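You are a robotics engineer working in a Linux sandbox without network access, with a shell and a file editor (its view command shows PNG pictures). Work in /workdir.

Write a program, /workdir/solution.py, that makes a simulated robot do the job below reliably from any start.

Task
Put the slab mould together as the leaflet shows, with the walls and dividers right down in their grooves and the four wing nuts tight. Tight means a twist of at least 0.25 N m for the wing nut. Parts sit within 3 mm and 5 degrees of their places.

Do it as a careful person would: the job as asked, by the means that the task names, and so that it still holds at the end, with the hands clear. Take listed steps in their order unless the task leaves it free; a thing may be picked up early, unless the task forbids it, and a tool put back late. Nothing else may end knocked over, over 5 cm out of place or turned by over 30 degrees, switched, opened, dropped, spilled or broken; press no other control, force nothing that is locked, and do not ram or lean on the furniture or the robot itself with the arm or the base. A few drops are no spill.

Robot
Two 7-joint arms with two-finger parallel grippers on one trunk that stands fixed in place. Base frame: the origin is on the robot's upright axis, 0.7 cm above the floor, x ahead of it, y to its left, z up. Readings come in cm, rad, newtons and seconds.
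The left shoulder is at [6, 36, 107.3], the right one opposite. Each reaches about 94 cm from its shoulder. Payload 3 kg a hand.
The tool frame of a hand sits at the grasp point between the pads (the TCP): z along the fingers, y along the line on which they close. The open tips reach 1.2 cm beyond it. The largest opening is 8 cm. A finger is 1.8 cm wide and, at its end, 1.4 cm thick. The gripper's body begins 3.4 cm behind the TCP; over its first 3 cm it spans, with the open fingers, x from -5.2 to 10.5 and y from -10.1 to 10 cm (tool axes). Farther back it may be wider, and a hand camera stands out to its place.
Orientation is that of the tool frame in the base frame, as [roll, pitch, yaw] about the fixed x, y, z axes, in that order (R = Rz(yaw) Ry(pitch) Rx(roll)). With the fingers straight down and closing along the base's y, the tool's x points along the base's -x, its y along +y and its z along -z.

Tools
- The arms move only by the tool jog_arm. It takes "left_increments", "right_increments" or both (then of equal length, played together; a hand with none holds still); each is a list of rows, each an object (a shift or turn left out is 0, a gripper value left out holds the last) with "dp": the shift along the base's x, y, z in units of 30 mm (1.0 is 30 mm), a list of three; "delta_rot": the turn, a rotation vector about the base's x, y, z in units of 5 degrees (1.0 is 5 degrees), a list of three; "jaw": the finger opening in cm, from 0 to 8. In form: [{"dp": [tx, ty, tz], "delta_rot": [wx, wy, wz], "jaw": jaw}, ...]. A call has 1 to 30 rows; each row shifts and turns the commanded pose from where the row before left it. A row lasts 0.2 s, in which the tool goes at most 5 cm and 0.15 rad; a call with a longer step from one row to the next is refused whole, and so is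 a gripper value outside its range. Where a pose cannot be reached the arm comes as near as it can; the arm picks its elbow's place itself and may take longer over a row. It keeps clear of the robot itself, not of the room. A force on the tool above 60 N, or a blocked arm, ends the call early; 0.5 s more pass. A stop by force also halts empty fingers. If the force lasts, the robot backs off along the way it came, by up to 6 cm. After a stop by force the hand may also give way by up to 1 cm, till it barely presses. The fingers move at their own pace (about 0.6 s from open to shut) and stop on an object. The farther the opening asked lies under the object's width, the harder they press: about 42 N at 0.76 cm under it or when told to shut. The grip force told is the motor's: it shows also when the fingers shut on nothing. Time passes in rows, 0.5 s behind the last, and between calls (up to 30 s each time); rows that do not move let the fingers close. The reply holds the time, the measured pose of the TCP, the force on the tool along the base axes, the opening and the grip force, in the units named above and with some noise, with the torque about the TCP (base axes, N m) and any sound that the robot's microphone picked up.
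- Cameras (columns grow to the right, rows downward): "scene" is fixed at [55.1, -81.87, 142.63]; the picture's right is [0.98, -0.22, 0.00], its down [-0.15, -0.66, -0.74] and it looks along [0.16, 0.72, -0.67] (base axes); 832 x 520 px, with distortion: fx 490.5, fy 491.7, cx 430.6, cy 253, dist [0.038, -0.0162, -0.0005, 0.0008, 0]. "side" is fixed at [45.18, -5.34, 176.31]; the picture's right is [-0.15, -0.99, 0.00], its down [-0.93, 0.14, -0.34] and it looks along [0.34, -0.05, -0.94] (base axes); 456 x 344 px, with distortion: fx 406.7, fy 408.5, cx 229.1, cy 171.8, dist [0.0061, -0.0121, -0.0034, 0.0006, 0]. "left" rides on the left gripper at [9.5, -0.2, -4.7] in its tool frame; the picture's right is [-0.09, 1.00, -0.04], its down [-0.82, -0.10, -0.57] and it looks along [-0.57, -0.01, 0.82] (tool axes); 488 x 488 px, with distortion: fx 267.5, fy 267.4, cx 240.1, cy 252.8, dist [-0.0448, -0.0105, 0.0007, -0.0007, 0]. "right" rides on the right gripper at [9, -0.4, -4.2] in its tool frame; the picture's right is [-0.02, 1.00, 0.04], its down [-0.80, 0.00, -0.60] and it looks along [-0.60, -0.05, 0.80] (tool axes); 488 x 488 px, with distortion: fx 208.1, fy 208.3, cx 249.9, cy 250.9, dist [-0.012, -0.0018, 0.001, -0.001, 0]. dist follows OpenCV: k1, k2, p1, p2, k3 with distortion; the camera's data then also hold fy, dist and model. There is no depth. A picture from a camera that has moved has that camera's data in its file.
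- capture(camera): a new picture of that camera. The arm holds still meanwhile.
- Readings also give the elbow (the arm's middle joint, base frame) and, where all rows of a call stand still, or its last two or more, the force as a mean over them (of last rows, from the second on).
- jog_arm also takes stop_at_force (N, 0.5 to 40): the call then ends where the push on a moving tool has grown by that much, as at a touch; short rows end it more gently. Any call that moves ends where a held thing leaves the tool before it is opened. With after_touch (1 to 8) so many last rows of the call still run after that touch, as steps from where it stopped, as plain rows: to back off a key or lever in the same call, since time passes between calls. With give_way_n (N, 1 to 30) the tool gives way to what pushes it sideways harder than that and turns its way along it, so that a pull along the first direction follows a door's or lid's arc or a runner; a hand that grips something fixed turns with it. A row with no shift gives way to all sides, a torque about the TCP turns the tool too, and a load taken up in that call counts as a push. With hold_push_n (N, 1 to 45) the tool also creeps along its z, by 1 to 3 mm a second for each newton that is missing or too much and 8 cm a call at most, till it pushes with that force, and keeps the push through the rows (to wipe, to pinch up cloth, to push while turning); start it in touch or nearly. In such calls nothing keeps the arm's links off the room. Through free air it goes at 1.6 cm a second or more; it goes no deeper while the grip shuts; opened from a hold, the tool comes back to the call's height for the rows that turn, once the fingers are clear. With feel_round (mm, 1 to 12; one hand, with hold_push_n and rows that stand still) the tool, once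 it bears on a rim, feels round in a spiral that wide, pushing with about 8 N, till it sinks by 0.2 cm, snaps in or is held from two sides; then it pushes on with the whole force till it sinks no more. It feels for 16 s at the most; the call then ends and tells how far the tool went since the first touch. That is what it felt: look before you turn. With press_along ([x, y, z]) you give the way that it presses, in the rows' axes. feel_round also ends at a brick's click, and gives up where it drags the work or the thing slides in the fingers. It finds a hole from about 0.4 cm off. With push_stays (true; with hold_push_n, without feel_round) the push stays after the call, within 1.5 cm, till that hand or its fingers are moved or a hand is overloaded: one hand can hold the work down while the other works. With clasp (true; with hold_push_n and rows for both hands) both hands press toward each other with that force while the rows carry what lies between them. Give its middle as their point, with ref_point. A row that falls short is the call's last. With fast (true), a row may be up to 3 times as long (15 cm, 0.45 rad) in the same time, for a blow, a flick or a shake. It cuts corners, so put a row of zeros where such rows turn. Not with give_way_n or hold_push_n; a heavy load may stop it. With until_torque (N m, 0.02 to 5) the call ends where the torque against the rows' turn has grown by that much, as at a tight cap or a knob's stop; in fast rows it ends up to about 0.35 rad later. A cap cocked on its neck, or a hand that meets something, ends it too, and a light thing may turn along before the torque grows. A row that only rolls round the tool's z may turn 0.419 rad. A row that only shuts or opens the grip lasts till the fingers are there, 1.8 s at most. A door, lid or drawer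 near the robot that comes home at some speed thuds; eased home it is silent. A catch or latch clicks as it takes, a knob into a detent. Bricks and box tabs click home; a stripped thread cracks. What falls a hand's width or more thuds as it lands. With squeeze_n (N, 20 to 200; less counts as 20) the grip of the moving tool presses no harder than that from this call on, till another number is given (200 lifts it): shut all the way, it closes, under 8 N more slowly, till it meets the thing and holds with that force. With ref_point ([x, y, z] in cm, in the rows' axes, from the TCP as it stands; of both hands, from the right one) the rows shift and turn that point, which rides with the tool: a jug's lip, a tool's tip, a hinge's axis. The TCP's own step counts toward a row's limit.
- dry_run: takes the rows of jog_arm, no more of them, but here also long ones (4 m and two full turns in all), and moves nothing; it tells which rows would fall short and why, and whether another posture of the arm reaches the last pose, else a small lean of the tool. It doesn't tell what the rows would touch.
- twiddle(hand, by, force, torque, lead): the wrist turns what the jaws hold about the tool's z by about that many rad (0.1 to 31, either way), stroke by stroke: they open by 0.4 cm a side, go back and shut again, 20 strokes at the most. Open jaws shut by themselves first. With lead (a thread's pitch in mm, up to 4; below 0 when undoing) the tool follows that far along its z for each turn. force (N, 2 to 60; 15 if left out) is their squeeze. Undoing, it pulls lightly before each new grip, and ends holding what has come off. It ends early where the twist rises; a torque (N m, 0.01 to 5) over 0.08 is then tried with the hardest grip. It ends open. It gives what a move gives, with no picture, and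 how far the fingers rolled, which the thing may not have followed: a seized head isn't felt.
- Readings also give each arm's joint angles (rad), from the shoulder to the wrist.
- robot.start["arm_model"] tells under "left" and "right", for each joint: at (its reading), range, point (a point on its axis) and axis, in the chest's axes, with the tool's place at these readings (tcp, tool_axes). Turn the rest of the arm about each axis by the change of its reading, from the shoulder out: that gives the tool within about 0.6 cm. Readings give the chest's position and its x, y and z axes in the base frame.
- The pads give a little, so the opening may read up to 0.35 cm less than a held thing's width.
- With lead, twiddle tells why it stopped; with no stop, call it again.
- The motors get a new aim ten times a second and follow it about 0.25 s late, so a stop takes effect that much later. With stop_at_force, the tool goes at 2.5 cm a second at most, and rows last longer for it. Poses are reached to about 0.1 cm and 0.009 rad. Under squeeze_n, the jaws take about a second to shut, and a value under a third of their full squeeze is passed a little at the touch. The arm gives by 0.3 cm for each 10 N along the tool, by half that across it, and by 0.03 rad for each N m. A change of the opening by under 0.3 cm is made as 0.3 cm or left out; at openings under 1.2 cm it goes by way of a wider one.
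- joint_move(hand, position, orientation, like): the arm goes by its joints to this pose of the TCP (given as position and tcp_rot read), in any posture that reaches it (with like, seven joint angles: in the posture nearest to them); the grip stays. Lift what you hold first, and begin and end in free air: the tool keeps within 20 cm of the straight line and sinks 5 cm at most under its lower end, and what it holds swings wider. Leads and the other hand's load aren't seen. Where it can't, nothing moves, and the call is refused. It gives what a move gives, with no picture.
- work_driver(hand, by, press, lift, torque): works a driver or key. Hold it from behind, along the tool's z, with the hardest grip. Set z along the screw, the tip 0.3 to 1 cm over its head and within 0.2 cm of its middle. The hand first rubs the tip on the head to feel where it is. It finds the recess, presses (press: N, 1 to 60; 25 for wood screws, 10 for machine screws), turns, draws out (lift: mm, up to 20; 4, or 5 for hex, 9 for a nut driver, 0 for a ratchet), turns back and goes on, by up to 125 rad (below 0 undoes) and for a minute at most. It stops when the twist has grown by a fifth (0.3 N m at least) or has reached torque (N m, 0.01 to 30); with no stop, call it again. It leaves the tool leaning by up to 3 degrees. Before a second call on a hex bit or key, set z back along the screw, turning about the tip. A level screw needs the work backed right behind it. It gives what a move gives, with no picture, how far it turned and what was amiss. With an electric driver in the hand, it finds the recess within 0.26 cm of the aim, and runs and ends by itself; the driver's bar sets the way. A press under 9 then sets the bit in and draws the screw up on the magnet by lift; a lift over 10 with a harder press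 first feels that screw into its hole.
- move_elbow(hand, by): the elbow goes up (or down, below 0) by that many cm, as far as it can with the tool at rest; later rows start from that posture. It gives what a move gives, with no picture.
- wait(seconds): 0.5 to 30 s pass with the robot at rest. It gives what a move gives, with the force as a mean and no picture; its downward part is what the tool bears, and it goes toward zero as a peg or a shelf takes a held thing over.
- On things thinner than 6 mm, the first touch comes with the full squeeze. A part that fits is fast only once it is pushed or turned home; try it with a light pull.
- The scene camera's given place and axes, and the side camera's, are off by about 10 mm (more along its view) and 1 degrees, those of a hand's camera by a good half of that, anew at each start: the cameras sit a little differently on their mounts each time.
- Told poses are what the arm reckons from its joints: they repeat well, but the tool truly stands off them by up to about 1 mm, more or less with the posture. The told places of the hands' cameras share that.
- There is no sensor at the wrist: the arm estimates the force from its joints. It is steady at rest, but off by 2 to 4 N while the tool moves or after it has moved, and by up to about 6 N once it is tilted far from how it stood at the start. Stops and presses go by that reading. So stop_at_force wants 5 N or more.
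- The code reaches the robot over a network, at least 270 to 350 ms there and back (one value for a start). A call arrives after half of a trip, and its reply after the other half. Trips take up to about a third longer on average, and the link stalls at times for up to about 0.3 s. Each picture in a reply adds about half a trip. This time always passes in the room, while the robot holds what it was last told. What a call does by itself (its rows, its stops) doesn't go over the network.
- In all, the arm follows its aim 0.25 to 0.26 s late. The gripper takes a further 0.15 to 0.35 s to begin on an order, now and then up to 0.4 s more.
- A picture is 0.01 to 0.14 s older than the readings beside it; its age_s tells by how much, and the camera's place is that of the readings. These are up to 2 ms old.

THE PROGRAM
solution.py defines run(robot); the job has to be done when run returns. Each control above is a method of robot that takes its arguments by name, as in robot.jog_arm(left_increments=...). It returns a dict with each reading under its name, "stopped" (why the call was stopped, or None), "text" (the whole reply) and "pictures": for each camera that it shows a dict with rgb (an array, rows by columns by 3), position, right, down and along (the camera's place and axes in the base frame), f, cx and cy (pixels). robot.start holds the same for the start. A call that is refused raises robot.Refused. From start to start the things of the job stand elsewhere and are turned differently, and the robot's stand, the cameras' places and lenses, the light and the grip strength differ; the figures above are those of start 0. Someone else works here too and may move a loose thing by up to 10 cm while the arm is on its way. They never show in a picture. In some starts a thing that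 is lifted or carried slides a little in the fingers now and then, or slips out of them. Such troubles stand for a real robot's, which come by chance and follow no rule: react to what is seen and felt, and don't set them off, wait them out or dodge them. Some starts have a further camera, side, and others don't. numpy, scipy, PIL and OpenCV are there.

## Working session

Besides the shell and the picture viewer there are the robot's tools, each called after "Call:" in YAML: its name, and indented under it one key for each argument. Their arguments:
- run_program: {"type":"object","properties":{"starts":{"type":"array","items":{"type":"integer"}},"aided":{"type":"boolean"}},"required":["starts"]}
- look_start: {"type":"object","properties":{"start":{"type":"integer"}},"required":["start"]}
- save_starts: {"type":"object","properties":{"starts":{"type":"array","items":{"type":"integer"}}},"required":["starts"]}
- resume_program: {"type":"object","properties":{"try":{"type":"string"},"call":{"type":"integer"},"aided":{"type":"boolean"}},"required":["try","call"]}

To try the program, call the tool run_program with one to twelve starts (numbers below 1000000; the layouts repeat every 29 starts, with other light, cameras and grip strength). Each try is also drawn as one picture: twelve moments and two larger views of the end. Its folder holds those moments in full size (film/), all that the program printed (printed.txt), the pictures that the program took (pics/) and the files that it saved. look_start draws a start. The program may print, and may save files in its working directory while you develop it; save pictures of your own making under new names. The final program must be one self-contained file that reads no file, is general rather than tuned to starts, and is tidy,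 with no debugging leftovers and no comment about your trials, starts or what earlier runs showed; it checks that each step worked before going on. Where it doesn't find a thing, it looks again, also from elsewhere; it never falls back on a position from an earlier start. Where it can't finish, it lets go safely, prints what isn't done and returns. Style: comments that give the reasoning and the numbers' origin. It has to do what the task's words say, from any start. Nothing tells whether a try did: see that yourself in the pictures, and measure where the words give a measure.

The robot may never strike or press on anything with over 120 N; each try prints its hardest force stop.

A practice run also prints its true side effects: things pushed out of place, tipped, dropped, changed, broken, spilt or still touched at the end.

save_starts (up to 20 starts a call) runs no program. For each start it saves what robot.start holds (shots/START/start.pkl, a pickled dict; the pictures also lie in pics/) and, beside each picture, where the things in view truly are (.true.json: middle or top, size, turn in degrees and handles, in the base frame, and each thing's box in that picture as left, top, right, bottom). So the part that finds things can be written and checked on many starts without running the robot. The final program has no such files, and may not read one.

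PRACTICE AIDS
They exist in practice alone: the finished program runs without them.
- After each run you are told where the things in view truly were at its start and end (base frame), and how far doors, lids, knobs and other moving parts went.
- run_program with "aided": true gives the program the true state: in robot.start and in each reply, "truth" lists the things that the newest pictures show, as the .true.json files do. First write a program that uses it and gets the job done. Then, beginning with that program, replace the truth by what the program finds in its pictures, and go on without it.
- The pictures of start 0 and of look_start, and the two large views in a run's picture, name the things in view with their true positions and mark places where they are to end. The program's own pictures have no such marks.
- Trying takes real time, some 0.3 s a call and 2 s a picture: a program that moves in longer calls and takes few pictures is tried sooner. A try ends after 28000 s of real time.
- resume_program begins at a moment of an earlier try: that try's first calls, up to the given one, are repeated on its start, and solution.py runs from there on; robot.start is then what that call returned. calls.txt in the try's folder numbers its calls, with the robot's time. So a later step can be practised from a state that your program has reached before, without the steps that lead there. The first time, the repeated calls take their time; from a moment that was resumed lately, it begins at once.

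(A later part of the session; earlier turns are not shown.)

```bash
cd /workdir && cat src/c_arm.py src/d_scene.py
```

```text
# --------------------------------------------------------------------------
# Arms
# --------------------------------------------------------------------------

STRIDE = 2.4        # cm a row: slow enough that an unforeseen knock stays under 120 N
LINK_RADIUS = 7.0


class Arm:
    """One arm: what it can reach, and moves between absolute poses.

    jog_arm takes steps from the last commanded pose, so that pose (`aim`) is
    tracked here and tied to the measured one again whenever a call ends early.
    """

    def __init__(self, robot, name, readings):
        self.robot, self.name, self.readings = robot, name, readings
        self.side = 1 if name == "left" else -1
        model = robot.start["arm_model"][name]
        joints = np.array(model["point"])
        self.shoulder = joints[0] + robot.start["chest position"]
        self.upper = np.linalg.norm(joints[3] - joints[0])
        self.fore = np.linalg.norm(joints[4] - joints[3])
        self.offset = 8.8    # wrist centre to the roll axis (arm_model)
        self.length = 20.7   # from there along the roll axis to the TCP
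        self.roll_range = np.sort(self.side * np.degrees(model["range"][6]))
        self.aim = self.pose
        self.camera = View(robot.start["pictures"][name], self, [])
        self.camera.told = inverse(self.pose) @ self.camera.told
        self.mount = np.zeros(6)       # true camera pose relative to the told one
        self.white = np.full(3, 0.6)   # how the camera shows white
        self.load = None               # the held body, posed in the tool frame
        self.other = None

    def read(self, what):
        return np.array(self.readings[f"{self.name}_{what}"], float)

    @property
    def pose(self):
        return pose(self.read("position"), Rotation.from_euler("xyz", self.read("tcp_rot")).as_matrix())

    @property
    def opening(self):
        return float(self.read("gripper_width"))

    def posture(self, tool):
        """Spare reach, wrist bend, roll, wrist centre and forearm for a pose, elbow up."""
        axis = tool[:3, 2]
        flange = tool[:3, 3] - self.length * axis
        forearm = unit(flange - self.shoulder)
        for _ in range(4):
            outward = unit(forearm - (forearm @ axis) * axis)
            wrist = flange - self.offset * outward
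            span = np.linalg.norm(wrist - self.shoulder)
            along = (wrist - self.shoulder) / span
            cosine = min(1.0, (span ** 2 + self.fore ** 2 - self.upper ** 2) / (2 * span * self.fore))
            forearm = cosine * along - np.sqrt(1 - cosine ** 2) * unit(Z - along[2] * along)
        bend = np.degrees(np.arctan2(forearm @ outward, forearm @ axis))
        roll = np.degrees(np.arctan2(np.cross(outward, tool[:3, 0]) @ axis, -outward @ tool[:3, 0]))
        return self.upper + self.fore - span, bend, wrapped(roll, self.roll_range.mean()), wrist, forearm

    def reaches(self, tool, spare=1.2):
        """Clear of the stretched or folded elbow, the straight wrist and the roll stops."""
        left_over, bend, roll = self.posture(tool)[:3]
        return (spare < left_over < 42 and 15 < bend < 150
                and self.roll_range[0] + 8 < roll < self.roll_range[1] - 8)

    def bodies(self, tool, opening=None):
        """The hand and what it holds, at this pose."""
        held = [self.load.at(tool @ self.load.pose)] if self.load else []
        return gripper(tool, self.opening if opening is None else opening) + held

    def balls(self, tool):
        """Centres of balls of LINK_RADIUS that cover the wrist and the forearm."""
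        wrist, forearm = self.posture(tool)[3:]
        return np.vstack([apply(tool, np.outer((-17, -24), Z)), wrist - np.outer(range(0, 40, 8), forearm)])

    def room(self, tool, other_tool):
        """Distance to the other arm, counted up to 6."""
        mine, its = self.balls(tool), self.other.balls(other_tool)
        least = np.linalg.norm(mine[:, None] - its, axis=2).min() - 2 * LINK_RADIUS
        if np.linalg.norm(tool[:3, 3] - other_tool[:3, 3]) < 36:
            hand, other_hand = self.bodies(tool), self.other.bodies(other_tool)
            least = min(least, *(b.gap(other_hand, 6.0) for b in hand),
                        *(b.outside(its).min() - LINK_RADIUS for b in hand),
                        *(b.outside(mine).min() - LINK_RADIUS for b in other_hand))
        return min(least, 6.0)

    def route(self, start, goal):
        """Poses along a straight line, rolling the way that avoids the roll stop."""
        ends = []
        for tool in (start, goal):
            tilt = swing(-Z, tool[:3, 2])
            yaw = heading(-(turn(-tilt) @ tool[:3, 0]))
            roll, wrist = self.posture(tool)[2:4]
            ends.append(np.r_[tool[:3, 3], tilt, wrapped(yaw, roll + heading(wrist - self.shoulder))])
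        change = ends[1] - ends[0]
        count = int(max(np.linalg.norm(change[:3]) / STRIDE, (np.linalg.norm(change[3:6]) + abs(change[6])) / 8.0)) + 1
        states = [ends[0] + change * k / count for k in range(1, count + 1)]
        return [pose(s[:3], turn(s[3:6]) @ hand_pose(s[:3], s[6])[:3, :3]) for s in states]

    def line(self, goal, step):
        """Poses from the aim straight to a nearby goal, `step` cm a row."""
        distance, angle = apart(self.aim, goal)
        count = int(max(distance / step, angle / 6.0)) + 1
        return [between(self.aim, goal, k / count) for k in range(1, count + 1)]

    def rows(self, path):
        return [{"dp": ((b[:3, 3] - a[:3, 3]) / 3.0).tolist(),
                 "delta_rot": (rotvec_of(b[:3, :3] @ a[:3, :3].T) / 5.0).tolist()}
                for a, b in zip([self.aim] + path, path)]

    def send(self, rows, **options):
        reply = self.robot.jog_arm(**{self.name + "_increments": rows}, **options)
        self.readings.update(reply)
        return reply["stopped"]

    def stopped_on(self, path):
        """After a stop the command lies on the path, as far along as the tool got."""
        here = self.pose
        steps = [between(a, b, share) for a, b in zip([self.aim] + path, path) for share in np.linspace(0, 1, 11)]
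        nearest = min(steps, key=lambda p: np.dot(apart(p, here), (1.0, 0.2)))
        distance, angle = apart(nearest, here)
        self.aim = nearest if distance < 0.25 and angle < 2.0 else here

    def follow(self, path, jaw=None, jaw_row=0, **options):
        """Play a list of poses; returns why the move stopped early, or None."""
        for first in range(0, len(path), 30):
            piece = path[first:first + 30]
            rows = self.rows(piece)
            if jaw is not None and first <= jaw_row < first + 30:
                rows[jaw_row - first]["jaw"] = float(jaw)
            stopped = self.send(rows, **options)
            if stopped:
                self.stopped_on(piece)
                return stopped
            self.aim = piece[-1]
        return None

    def slide(self, goal, step=1.5, **options):
        return self.follow(self.line(goal, step), **options)

    def settle(self, goal):
        """Go to a nearby pose in free air as exactly as the arm can."""
        for _ in range(3):
            self.aim = self.pose
            if self.slide(goal, 0.7):
                raise Trouble(f"the {self.name} hand was stopped")
            if np.all(np.less(apart(self.pose, goal), (0.06, 0.3))):
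                break
        self.aim = self.pose

    def lower(self, depth, step=0.4, force=6.0):
        """Go straight down till something is touched; returns how much of the way is left."""
        goal = shifted(self.aim, -depth * Z)
        self.slide(goal, step, stop_at_force=force)
        return self.pose[2, 3] - goal[2, 3]

    def lift(self, height):
        return self.slide(shifted(self.aim, height * Z), 1.0)

    def force(self):
        """The force on the tool at rest."""
        self.send([{}] * 2)
        return self.read("ft_force")

    def grip(self, opening, **options):
        self.send([{"jaw": float(opening)}], **options)

    def look(self):
        hands = gripper(self.pose, self.opening)[:2] + gripper(self.other.pose, self.other.opening)
        return View(self.robot.capture(camera=self.name)["pictures"][self.name], self, hands)

    def imagine(self, tool, other_tool):
        """The view, without its picture, that the camera would have at this pose."""
        view = copy.copy(self.camera)
        view.told, view.hands = tool @ self.camera.told, gripper(tool, 8)[:2] + gripper(other_tool, 2)
        return view

    def watching(self, target, yaw, dip, distance):
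        """The pose that looks at a target along `yaw`, `dip` below level. The part of
        the picture that the fingers leave free lies about 24 degrees off the tool's axis."""
        tool = hand_pose((0, 0, 0), yaw, 90 - dip - 24)
        return shifted(tool, target - distance * (turn(yaw * Z) @ turn(dip * Y))[:, 0] - apply(tool, self.camera.told[:3, 3]))




# --------------------------------------------------------------------------
# What stands where, and moving among it
# --------------------------------------------------------------------------

KIT = {"long wall": 2, "short wall": 2, "white divider": 2, "blue divider": 2, "clamp bar": 2, "wing nut": 4}


class Scene:
    """Both arms and everything known about the table."""

    def __init__(self, robot):
        self.robot, readings = robot, dict(robot.start)
        self.arms = left, right = Arm(robot, "left", readings), Arm(robot, "right", readings)
        left.other, right.other = right, left
        self.bench = self.mould = None
        self.fixtures, self.boards, self.loose = [], [], []
        self.placed = []   # parts that are in, posed in the mould's frame
        self.shapes = {}

    def things(self, but=()):
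        return [b for b in self.fixtures + self.boards + [self.mould] + self.loose if b is not None and b not in but]

    def clearance(self, arm, tool, opening=None, but=(), enough=2.0):
        things = self.things(but)
        return min([body.gap(things, enough) for body in arm.bodies(tool, opening)]
                   + [thing.outside(arm.balls(tool)).min() - LINK_RADIUS for thing in things])

    def way(self, arm, start, goal, opening=None, mind_other=False):
        """A free path: up as far as needed, across and down again; or None. With
        `mind_other` it also keeps off the other arm, bowing out round it if need be."""
        level, other = max(start[2, 3], goal[2, 3]), arm.other.pose
        room = min(3.0, arm.room(start, other) - 0.5)
        if mind_other and arm.room(goal, other) < room:
            return None
        away = unit(((start + goal)[:3, 3] / 2 - other[:3, 3]) * (1, 1, 0))
        for bow, height in itertools.product((0, 6, 14) if mind_other else (0,), (-np.inf, *(level + np.arange(0, 17, 2)))):
            up, over = (shifted(p, max(0, height - p[2, 3]) * Z) for p in (start, goal))
            across = [up] + arm.route(up, over)
            if bow:
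                middle = shifted(across[len(across) // 2], bow * away)
                across = [up] + arm.route(up, middle) + arm.route(middle, over)
            checked = [up] + across[:0:-1] + [between(a, b, 0.5) for a, b in zip(across, across[1:])]
            # The corners come twice, so that the lagging arm does not cut them.
            path = arm.route(start, up) + across + [over] + arm.route(over, goal)
            if (all(arm.reaches(p, 0.6) for p in across)
                    and all(self.clearance(arm, p, opening, enough=1.5) >= 1.5 for p in checked)
                    and not (mind_other and any(arm.room(p, other) < room for p in path))):
                return path
        return None

    def travel(self, arm, goal, opening=None):
        arm.aim, widest = arm.pose, max(arm.opening, opening or 0)
        path = self.way(arm, arm.aim, goal, widest, True)
        if path is None and not arm.other.load:
            retreat = self.way(arm.other, arm.other.pose, self.rest(arm.other), None, True)
            if retreat:
                self.park(arm.other)
                path = self.way(arm, arm.aim, goal, widest, True)
        if path is None:
            raise Trouble(f"no free way for the {arm.name} hand")
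        # The fingers change their opening only once the hand is out in the free.
        free = next(k for k, tool in enumerate(path) if self.clearance(arm, tool, widest, enough=1.5) >= 1.5)
        stopped = arm.follow(path, jaw=opening, jaw_row=min(free + 1, len(path) - 1))
        if stopped or apart(arm.pose, goal)[0] > 1.0:
            raise Trouble(f"the {arm.name} hand did not arrive: {stopped}")
        arm.aim = arm.pose

    def rest(self, arm):
        """A pose out of the other arm's way: near the trunk, as far out as the room allows."""
        for out in (50, 45, 40) if self.bench else ():
            tool = hand_pose((45, arm.side * out, arm.shoulder[2] - 8))
            if self.bench.room.outside(apply(tool, box(20, 22, (-25, 0)))).min() > 3:
                return tool
        return hand_pose((47, arm.side * 34, arm.shoulder[2] - 8))

    def park(self, arm):
        if apart(arm.pose, self.rest(arm))[0] > 2:
            self.travel(arm, self.rest(arm))

    def look_at(self, arm, sights):
        """Pictures for (target, yaw, dip, distance) sights, each from as near that
        pose as the arm safely gets; one that it can't get near is left out."""
        views = []
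        for sight in sights:
            wanted = arm.watching(*sight)
            home = unit((self.rest(arm)[:3, 3] * (1.3, 0.6, 1) - wanted[:3, 3]) * (1, 1, 0.5))
            for tool in (shifted(wanted, back * home) for back in range(16)):
                if arm.reaches(tool, 1.5) and self.clearance(arm, tool, 8) >= 2 and self.way(arm, arm.pose, tool, 8):
                    self.travel(arm, tool, 8)
                    views.append(arm.look())
                    break
        return views

    def find_base(self):
        """Find the base and, on its floor, the kit's size and both cameras' true mounts."""
        left, right = self.arms
        hands = left.shoulder[2] - 8
        views = {left: [], right: []}
        self.park(right)
        for asides in ((18, 2), (28, 10, -6)):
            views[left] += self.look_at(left, [((75, y, hands - 26), 0, 62, 36) for y in asides])
            rough = find_floor(views[left], np.arange(hands - 38, hands - 12, 2.0))
            if rough is not None:
                break
        else:
            raise Trouble("the base was not found")
        # Until the parts are known, keep above the studs, the highest thing of the kit.
        self.fixtures = [Body("ceiling", Shape([box(200, 200, (-9, STUD_TOP))], spacing=500), rough)]
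        floors = []
        for arm in self.arms:
            # The mount shows only against changes of the hand's yaw, lean and distance.
            sights = [(rough[:3, 3], arm.side * yaw, dip, distance) for yaw, dip, distance in
                      ((40, 55, 25), (0, 33, 27), (-30, 60, 20), (-40, 88, 25), (-90, 40, 25), (-140, 65, 27))]
            views[arm] += self.look_at(arm, sights)
            floors.append(calibrate(views[arm], floors[0].pose if floors else rough))
            self.park(arm)
        scale = np.mean([floor.shape.scale for floor in floors])
        self.shapes = {kind: Shape(SOLIDS[kind], scale, 0.25 if kind == "wing nut" else 0.5) for kind in SIZES}
        self.mould = Body("base", self.shapes["base"], between(floors[0].pose, floors[1].pose, 0.5))
        return views[left] + views[right]

    def sweep(self, arm, asides):
        """Pictures of one half of the table, from its front and from over its middle."""
        front, across = self.bench.axes[:, 0], self.bench.axes[:, 1] * arm.side
        spots = [self.bench.middle + aside * across for aside in asides]
        views = self.look_at(arm, [(spot - 9 * front, 0, 68, 30) for spot in spots]
                             + [(spot + 2 * front, 180, 85, 26) for spot in spots[::-1]])
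        self.park(arm)
        return views

    def survey(self):
        views = self.find_base()
        self.bench = Bench(views, self.mould)
        self.fixtures = self.fixtures + self.bench.fixtures
        swept = [view for arm in self.arms for view in self.sweep(arm, (17, 28, 39))]
        self.bench = Bench(views + swept, self.mould)
        self.fixtures, self.boards = self.bench.fixtures, self.bench.boards(swept, self.mould)
        self.update(swept)

    def missing(self):
        known = [b.kind for b in self.loose + self.placed + [arm.load for arm in self.arms if arm.load]]
        return [kind for kind, count in KIT.items() for _ in range(count - known.count(kind))]

    def update(self, views):
        """Forget the parts that these pictures show gone, and search for all that are missing."""
        log('update',[(b.kind[:7],round(float(colour_share(b, views, self.things(), unseen=9)),2)) for b in self.loose]) #D
        self.loose = [b for b in self.loose if colour_share(b, views, self.things(), unseen=1.0) > 0.4]
        grid, supports = Grid((72, 0), (32, 72), 0.25), self.bench.height + np.array([0, BOARD])
        for kind in self.missing():
            finder = find_nut if kind == "wing nut" else find_slab
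            found = finder(Body(kind, self.shapes[kind], None), views, self.things(), self.bench, grid, supports)
            log('  found',kind,found and (found.centre.round(2),round(heading(found.pose[:3,0])),found.pose[2,:3])) #D
            if found:
                self.loose.append(found)

    def search_table(self):
        """Look the whole table over again."""
        views = [view for arm in self.arms for view in self.sweep(arm, (5, 17, 29, 41))]
        self.locate_mould(views)
        self.boards = self.bench.boards(views, self.mould)
        self.update(views)

    def locate_mould(self, views, others=()):
        """The mould stands loose on the table, so it is measured anew whenever it matters."""
        others = self.loose + list(others)
        for wide in (False, True):
            mould = self.mould.at(self.mould.pose)
            if wide:
                mould.pose = find_mould(mould, views, others)
            hunt(mould, views, others, (0.5, 0.5, 0, 0, 0, 2))
            refine({mould: (0.3, 0.3, 0.05, 0, 0, 1)}, views, others, trim=ARM_ERROR)
            log('mould',(inverse(self.mould.pose)@mould.pose)[:3,3],edge_share(mould, views, others)) #D
            if edge_share(mould, views, others) > 0.5:
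                self.mould.pose = mould.pose
                return
        raise Trouble("the mould is not where it was")

    def inspect(self, arm, part):
        """Look at a part from near by; returns the pictures."""
        yaw = wrapped(2 * heading(part.pose[:3, 0])) / 2
        if part.kind == "wing nut":
            sights = [(part.centre, arm.side * way, dip, 18) for way, dip in ((30, 60), (-30, 85), (-100, 60))]
        else:
            distance = 12 + 0.45 * part.shape.size[0]
            sights = [(part.centre, yaw + arm.side * way, dip, distance) for way, dip in ((0, 62), (-90, 92), (-90, 66))]
        views = self.look_at(arm, sights)
        self.update(views)
        if part in self.loose and len(views) > 1:
            others = self.things(but=[part])
            if part.kind == "wing nut":
                found, merit = fit_nut(part, part.centre, views, others)
                log('nut fit',merit,merit>0 and (found.centre-part.centre,found.pose[2,:3])) #D
                part.pose = found.pose if merit > 0 else part.pose
            else:
                _b=part.pose #D
                hunt(part, views, others, (1.0, *resting(part, 0.15, 0.5)[1:]))
                refine({part: resting(part)}, views, others, reaches=(3, 2, 2))
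                log('slab fit',(inverse(_b)@part.pose)[:3,3],edge_share(part,views,others)) #D
        return views

    def add_to_mould(self, kind, slot):
        self.placed.append(Body(kind, self.shapes[kind], slot))
        solids = [apply(b.pose, corners) for b in self.placed for corners in b.shape.solids]
        self.mould.shape = Shape(self.shapes["base"].solids + solids)
```

```bash
cd /workdir && cat src/e_handling.py dev/wrap.py dev/main.py dev/off.py; cat /tmp/t.py
```

```text
# --------------------------------------------------------------------------
# Picking up and setting down
# --------------------------------------------------------------------------

# `grasp` is the tool's pose in the part's frame, `goal` the pose the part is to get.
Plan = collections.namedtuple("Plan", "cost arm part grasp opening goal")


def grasps(part):
    """Grasps from above as (cost, grasp), the plainest first."""
    low, high = part.corners[:, 2].min(), part.corners[:, 2].max()
    if part.kind == "wing nut":
        # Over the middle of the wings' outer edges, down to just above the support.
        centre, offsets, depths = apply(part.pose, 0.2 * Z), (0,), (9,)
        yaws = [quarter + off for quarter in range(0, 360, 90) for off in (0, -15, 15, -30, 30)]
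    else:
        reach = part.shape.size[0] / 2 - 0.6
        centre, offsets, depths, yaws = part.centre, np.linspace(-reach, reach, 2 * int(reach / 1.2) + 1), (1.2, 0.3), (0, 180)
    flat = part.kind != "wing nut" and high - low < 2   # leaning pads would hold it by a corner only
    leans = (0, -10, 10, -20, 20) if flat else (0, -10, 10, -20, 20, -28, 28, -36, -44)
    frame, found = pose((*centre[:2], 0), turn(heading(part.pose[:3, 0]) * Z)), []
    for offset, yaw, lean, depth in itertools.product(offsets, yaws, leans, depths[:1] if flat else depths):
        tips = 1.2 * np.cos(np.radians(lean)) + 0.9 * abs(np.sin(np.radians(lean)))
        tool = frame @ hand_pose((offset, 0, max(high - depth, low + tips + 0.2)), yaw, lean)
        cost = (0.3 * abs(offset) + 0.08 * offset ** 2 + (0.2 if flat else 0.08) * abs(lean)
                + 0.15 * abs(wrapped(4 * yaw) / 4) + (depth < 1))
        found.append((cost, inverse(part.pose) @ tool))
    return sorted(found, key=lambda f: f[0])


def span(part, grasp):
    """The opening at which the pads meet the part."""
    return 2 * abs(apply(inverse(grasp), part.shape.corners)[:, 1]).max()


def strain(arm, tool):
    """A cost that grows as the arm nears full stretch; infinite out of reach."""
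    if not (arm.reaches(tool) and arm.reaches(shifted(tool, 9 * Z))):
        return np.inf
    return max(0.0, 3.0 - arm.posture(tool)[0])


class Handler(Scene):
    """Plans and does the moves that bring a part from one place to another."""

    def hand_gap(self, arm, tool, opening, part):
        """Room around the fingers at this pose. The bulk of the hand, whose
        place is less sure, needs 0.5 more."""
        fingers, *bulk = gripper(tool, opening)
        things = self.things(but=[part])
        return min(fingers.gap(things), *(b.gap(things, 1.5) - 0.5 for b in bulk),
                   *(thing.outside(arm.balls(tool)).min() - LINK_RADIUS for thing in things))

    def plan(self, part, arms, goals, allowed=lambda grasp: True):
        """The cheapest way to bring the part to one of the (cost, pose) goals, or None."""
        best = Plan(np.inf, *[None] * 5)
        for (cost, grasp), arm in itertools.product(grasps(part), arms):
            tool = part.pose @ grasp
            if cost >= best.cost or not allowed(grasp):
                continue
            cost += strain(arm, tool)
            ends = sorted(((cost + extra + strain(arm, goal @ grasp), k) for k, (extra, goal) in enumerate(goals)
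                           if cost + extra < best.cost))
            if not ends or ends[0][0] >= best.cost or min(b.gap([part]) for b in gripper(tool, 8)[1:]) < 0.4:
                continue
            # Share the free room between the fingers' insides and outsides.
            play = next((p for p in (0.7, 0.45, 0.3, 0.2, 0.12)
                         if self.hand_gap(arm, tool, span(part, grasp) + 2 * p, part) >= min(p, 0.3) - 0.05), None)
            if play is None:
                continue
            opening = span(part, grasp) + 2 * play
            for total, k in ends[:12]:
                if total + 1.2 / play < best.cost and self.hand_gap(arm, goals[k][1] @ grasp, opening, part) > 0:
                    best = Plan(total + 1.2 / play, arm, part, grasp, opening, goals[k][1])
                    break
        return best if best.arm else None

    def pick(self, plan):
        arm, part = plan.arm, plan.part
        tool = part.pose @ plan.grasp
        log('pick',arm.name,part.kind,pp(tool),'off',plan.grasp[:3,3],'open',plan.opening,'cost',plan.cost) #D
        rise = part.corners[:, 2].max() + 2.5 - tool[2, 3]
        self.travel(arm, shifted(tool, rise * Z), plan.opening)
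        arm.settle(shifted(tool, rise * Z))
        # Someone may have moved the part while the hand was on its way.
        there = colour_share(part, [arm.look()], self.things(), unseen=1.0)
        log('  there',there,'opening',arm.opening) #D
        if there < 0.4:
            self.loose.remove(part)
            raise Trouble(f"the {part.kind} has moved")
        left = arm.lower(rise)
        if left > 0.3:
            raise Trouble(f"the fingers met something above the {part.kind}")
        if np.ptp(part.corners[:, 2]) < 1.8 and abs(part.pose[2, 2]) < 0.5:
            # What lies on its side is gripped very low: find the support by touch.
            arm.lower(0.5, 0.1, 5.0)
            arm.lift(0.06)
        arm.grip(0.0)
        log('  left',left,'grip',arm.opening,'span',span(part,plan.grasp),'dz',arm.pose[2,3]-tool[2,3],arm.read('ft_force')) #D
        # The pads give, so the opening reads up to 0.35 under the true width.
        slack = 1.2 if part.kind == "wing nut" else 0.4
        if not max(0.15, span(part, plan.grasp) - slack) < arm.opening < span(part, plan.grasp) + 0.25:
            arm.grip(plan.opening)
            raise Trouble(f"the fingers missed the {part.kind}")
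        self.loose.remove(part)
        # Closing centres the part and lines it up; along the pads it stays as it stood.
        held = inverse(plan.grasp)
        held[[0, 2], 3] = (inverse(arm.pose) @ part.pose)[[0, 2], 3]
        arm.load, arm.load_width, arm.load_origin = part.at(held), arm.opening, part.pose

    def check_load(self, arm):
        if arm.opening < max(0.12, arm.load_width - 0.5):
            kind, arm.load = arm.load.kind, None
            raise Trouble(f"the {kind} slipped out of the fingers")

    def carry(self, arm, goal):
        self.travel(arm, goal @ inverse(arm.load.pose))
        self.check_load(arm)

    def release(self, arm):
        """Let go of the load and rise clear of it; returns it where it was left."""
        part, arm.load = arm.load.at(arm.pose @ arm.load.pose), None
        arm.grip(min(8.0, arm.opening + 1.2))
        arm.lift(part.corners[:, 2].max() + 3 - arm.pose[2, 3])
        return part

    def set_down(self, arm, goal):
        self.carry(arm, shifted(goal, 2 * Z))
        left = arm.lower(3.8, 0.25, 5.0)
        log('  set down',pp(arm.pose),'left',left-1.8,arm.read('ft_force')) #D
        arm.lift(0.05)
        self.loose.append(self.release(arm))

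    def free_spots(self, arm, part, avoid=()):
        """Middles of plain, level patches on the table or a board with room for the part,
        as (point, yaw), the roomiest first."""
        across = arm.side * self.bench.axes[:, 1]
        near = self.bench.middle - 12 * self.bench.axes[:, 0]
        views = self.look_at(arm, [(near + aside * across, 0, 70, 28) for aside in (18, 30, 42)])
        self.update(views)
        grid, found = Grid(near[:2] + 28 * across[:2], (18, 30), 0.5), []
        things = [b for b in self.things(but=[part]) if b.kind not in ("table", "board")] + list(avoid)
        patch = Grid((0, 0), np.maximum(part.shape.size[:2] / 2 + 0.5, 2.2), 0.5).points(0).reshape(-1, 3)
        for rise in (0, BOARD):
            cells = grid.points(self.bench.height + rise)
            plain = grid.agreed(grid.layers(views, "plain", cells[0, 0, 2], things), 0.4, least=1) > 0.5
            green = grid.agreed(grid.layers(views, "table", cells[0, 0, 2], things), 0.5, least=1) > 0.5
            plain &= (green == (rise == 0)) & (self.bench.inside(cells) > 1.5)
            spots = cells[::3, ::3][plain[::3, ::3]]
            for yaw in range(0, 180, 30):
                covers = spots[:, None] + patch @ turn(yaw * Z).T
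                for spot, cover in zip(spots, covers):
                    if grid.lookup(plain, cover).all() and strain(arm, hand_pose(spot + 3 * (X + Z))) == 0:
                        room = min(b.outside(cover[::3] + 0.5 * Z).min() * (3 if b.kind == "wing nut" else 1) for b in things)
                        found.append((min(room, 10) - 0.05 * np.linalg.norm(spot - part.centre), spot, yaw))
        spots = []
        for room, spot, yaw in sorted(found, key=lambda f: -f[0]):
            if room > 0.5 and len(spots) < 6 and all(np.linalg.norm(spot - other) > 4 for other, _ in spots):
                spots.append((spot, yaw))
        log('free spots',len(found),spots) #D
        return spots

    def resting_goals(self, part, spots, upright):
        """(cost, pose) goals that put the part on one of the spots, upright or as it lies."""
        if part.kind != "wing nut":
            yaws, tips = (0, 180), (0,)
        else:
            # The hand can't lean through a full quarter turn near the table, but a nut
            # let go up to 25 degrees from upright drops onto its foot (it topples at 40).
            yaws, tips = range(0, 360, 30), ((0, -10, 10, -18, 18, -25, 25) if upright else (90,))
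        goals = []
        for (rank, (spot, spot_yaw)), yaw, tip in itertools.product(enumerate(spots), yaws, tips):
            rotation = turn((spot_yaw + yaw) * Z) @ turn(tip * X)
            goals.append((0.3 * rank + 0.25 * abs(tip) * upright,
                          pose(spot - (part.shape.corners @ rotation[2]).min() * Z, rotation)))
        return goals

    def move_aside(self, part, avoid=()):
        """Bring a part to a place with room around it, standing a nut up if that can be done."""
        arm = self.nearest_arm(part.centre)
        spots = self.free_spots(arm, part, avoid)
        self.inspect(arm, part)
        if part not in self.loose:
            raise Trouble(f"the {part.kind} has moved")
        plan = self.plan(part, [arm], self.resting_goals(part, spots, True),
                         lambda grasp: part.pose[2, 2] > 0.9 or abs(grasp[2, 1]) < 0.1)
        plan = plan or self.plan(part, [arm], self.resting_goals(part, spots, False))
        if plan is None:
            raise Trouble(f"found no way to move the {part.kind}")
        log('aside',part.kind,'to',plan.goal[:3,3],plan.goal[2,:3]) #D
        self.pick(plan)
        self.set_down(arm, plan.goal)

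    def nearest_arm(self, point):
        return min(self.arms, key=lambda arm: np.linalg.norm(point - arm.shoulder))


# ---- development wrapper (not part of the final program)
import pickle as _pickle, time as _time, traceback as _tb
np.set_printoptions(suppress=True,precision=2,linewidth=220)
SH=[]; LOG=[]; NOTES={}; _RD=[None]
def log(*a):
    LOG.append('%6.1f '%(_RD[0]['t'] if _RD[0] else 0)+' '.join('%.2f'%x if isinstance(x,(float,np.floating)) else str(x) for x in a))
def pp(T): return '%s y%.0f tilt%.0f'%(T[:3,3].round(1),heading(-T[:3,0]),angle_between(T[:3,2],-Z))
_vinit=View.__init__
def _vi(s,pic,arm,hands):
    _vinit(s,pic,arm,hands)
    p={k:v for k,v in pic.items() if k!='rgb'}
    p.update(cam=arm.name,tcp=arm.pose[:3,3],R=arm.pose[:3,:3],jaw=arm.opening,other=(arm.other.pose,arm.other.opening),t=arm.readings['t'],png=cv2.imencode('.png',pic['rgb'])[1])
    s.index=len(SH); SH.append(p)
View.__init__=_vi
_send=Arm.send
def _sd(s,rows,**o):
    _RD[0]=s.readings
    st=_send(s,rows,**o)
    snd=[l for l in s.readings.get('text','').split('\n') if 'sound' in l.lower() or 'heard' in l.lower() or 'short' in l.lower()]
    if st or snd: log('  STOP',s.name,str(st)[:130],s.read('ft_force'),str(snd)[:200] if snd else '')
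    return st
Arm.send=_sd
def dump(J):
    NOTES['arms']={a.name:(a.mount,a.white) for a in J.arms}
    _pickle.dump((SH,NOTES),open('shots.pkl','wb')); open('log.txt','w').write('\n'.join(LOG)+'\n')
def snap(J): return dict(mould=J.mould.pose.copy(),scale=J.mould.shape.scale,loose=[(b.kind,b.pose.copy()) for b in J.loose],n=len(SH))
MAX_TROUBLES=4
def run(robot):
    J=Job(robot)
    try:
        J.assemble(); log('DONE')
        for a in J.arms: J.park(a)
    except Exception: log(_tb.format_exc())
    dump(J)
"""offline helpers: load recorded shots into the program's own classes"""
import sys,glob,pickle,time,os
sys.path.insert(0,'/workdir/dev')
from view import sheet
from lay import things
for f in sorted(glob.glob('/workdir/src/*.py')): exec(compile(open(f).read(),f,'exec'))
np.set_printoptions(suppress=True,precision=3,linewidth=200)
class FArm:
    def __init__(s,name): s.name=name; s.mount=np.zeros(6); s.white=np.full(3,.6); s.side=1 if name=='left' else -1
def load_views(path):
    S=pickle.load(open(path+'/shots.pkl','rb'))
    if isinstance(S,tuple): S=S[0]
    arms={n:FArm(n) for n in ('left','right')}; V=[]
    for p in S:
        if p['cam'] not in arms: V.append(None); continue
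        if 'png' in p: p['rgb']=cv2.imdecode(p['png'],1)
        hands=gripper(pose(p['tcp'],p['R']),p.get('jaw',8))[:2]
        if 'other' in p: hands+=gripper(*p['other'])
        v=View(p,arms[p['cam']],hands); v.tag=p.get('tag',''); v.pic=p; V.append(v)
    return V,arms
KIND={'slab':'base','long m':'long wall','short m':'short wall','long w':'white divider','short b':'blue divider','clamp':'clamp bar','wing':'wing nut'}
def kind_of(t): return next((v for k,v in KIND.items() if t['name'].startswith(k)),None)
def overlay(v,bodies,others=None,k=2,crop=None,meas=True):
    im=cv2.resize((v.light**(1/2.2)*255).astype('uint8'),None,fx=k,fy=k,interpolation=cv2.INTER_CUBIC)
    for b in bodies:
        P,u,n,g=v.edges(b,others if others is not None else bodies)
        if not len(P): continue
        d,w=v.offsets(u,n,3)
        for q,dd,ww in zip(u,d,w):
            x,y=np.rint((q+.5)*k-.5).astype(int); im[y:y+1+(k>2),x:x+1+(k>2)]=(0,255,0) if abs(dd)<1 and ww>.2 else (255,0,0)
    if crop:
        c=((v.project(crop[0])+.5)*k).astype(int).clip(crop[1]*k,im.shape[0]-crop[1]*k); im=im[c[1]-crop[1]*k:c[1]+crop[1]*k,c[0]-crop[1]*k:c[0]+crop[1]*k]
    return np.ascontiguousarray(im[::-1,::-1])
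NOTES={}
def log(*a): print(' '.join('%.2f'%x if isinstance(x,(float,np.floating)) else str(x) for x in a))
def pp(T): return '%s y%.0f tilt%.0f'%(T[:3,3].round(1),heading(-T[:3,0]),angle_between(T[:3,2],-Z))
class FRobot:
    def __init__(s,n): s.start=pickle.load(open(f'/workdir/shots/{n%29}/start.pkl','rb'))
exec(open('/workdir/dev/off.py').read())
cal=pickle.load(open('/tmp/cal.pkl','rb')); _log=log
for s in eval(sys.argv[1]):
    V,arms=load_views(f'runs/010_start{s}')
    for h in arms: arms[h].mount,T,sc,arms[h].white=cal[s,h]
    J=Job(FRobot(s)); J.shapes={k:Shape(SOLIDS[k],sc,.25 if k=='wing nut' else .5) for k in SIZES}; J.mould=Body('base',J.shapes['base'],T)
    vs=[v for v in V if v.tag=='survey']
    log=lambda *a:0
    J.bench=Bench(V,J.mould); J.fixtures=J.bench.fixtures; J.boards=J.bench.boards(vs,J.mould); J.update(vs); log=_log
    t=time.time(); print('==',s,J.missing(),len(J.boards),end=' ')
    g,bl=J.plan_pull(); J.mould.pose=g
    for kind,_,_ in STEPS[:5]:
        o=[]
        for i in range(2):
            turns=[pose()] if 'wall' in kind else [pose(),HALF_TURN]
            P=[(J.plan(b,J.arms,[(0,g@sl@h) for h in turns]),sl) for b in J.loose if b.kind==kind for sl in J.slots(kind)]
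            o.append([p and round(float(p.cost),1) for p,_ in P]); P=[x for x in P if x[0]]
            if not P: break
            p,sl=min(P,key=lambda x:x[0].cost); J.loose.remove(p.part); J.add_to_mould(kind,sl)
        print('  ',kind[:7],o,end='')
    print(' %.1fs'%(time.time()-t))
```

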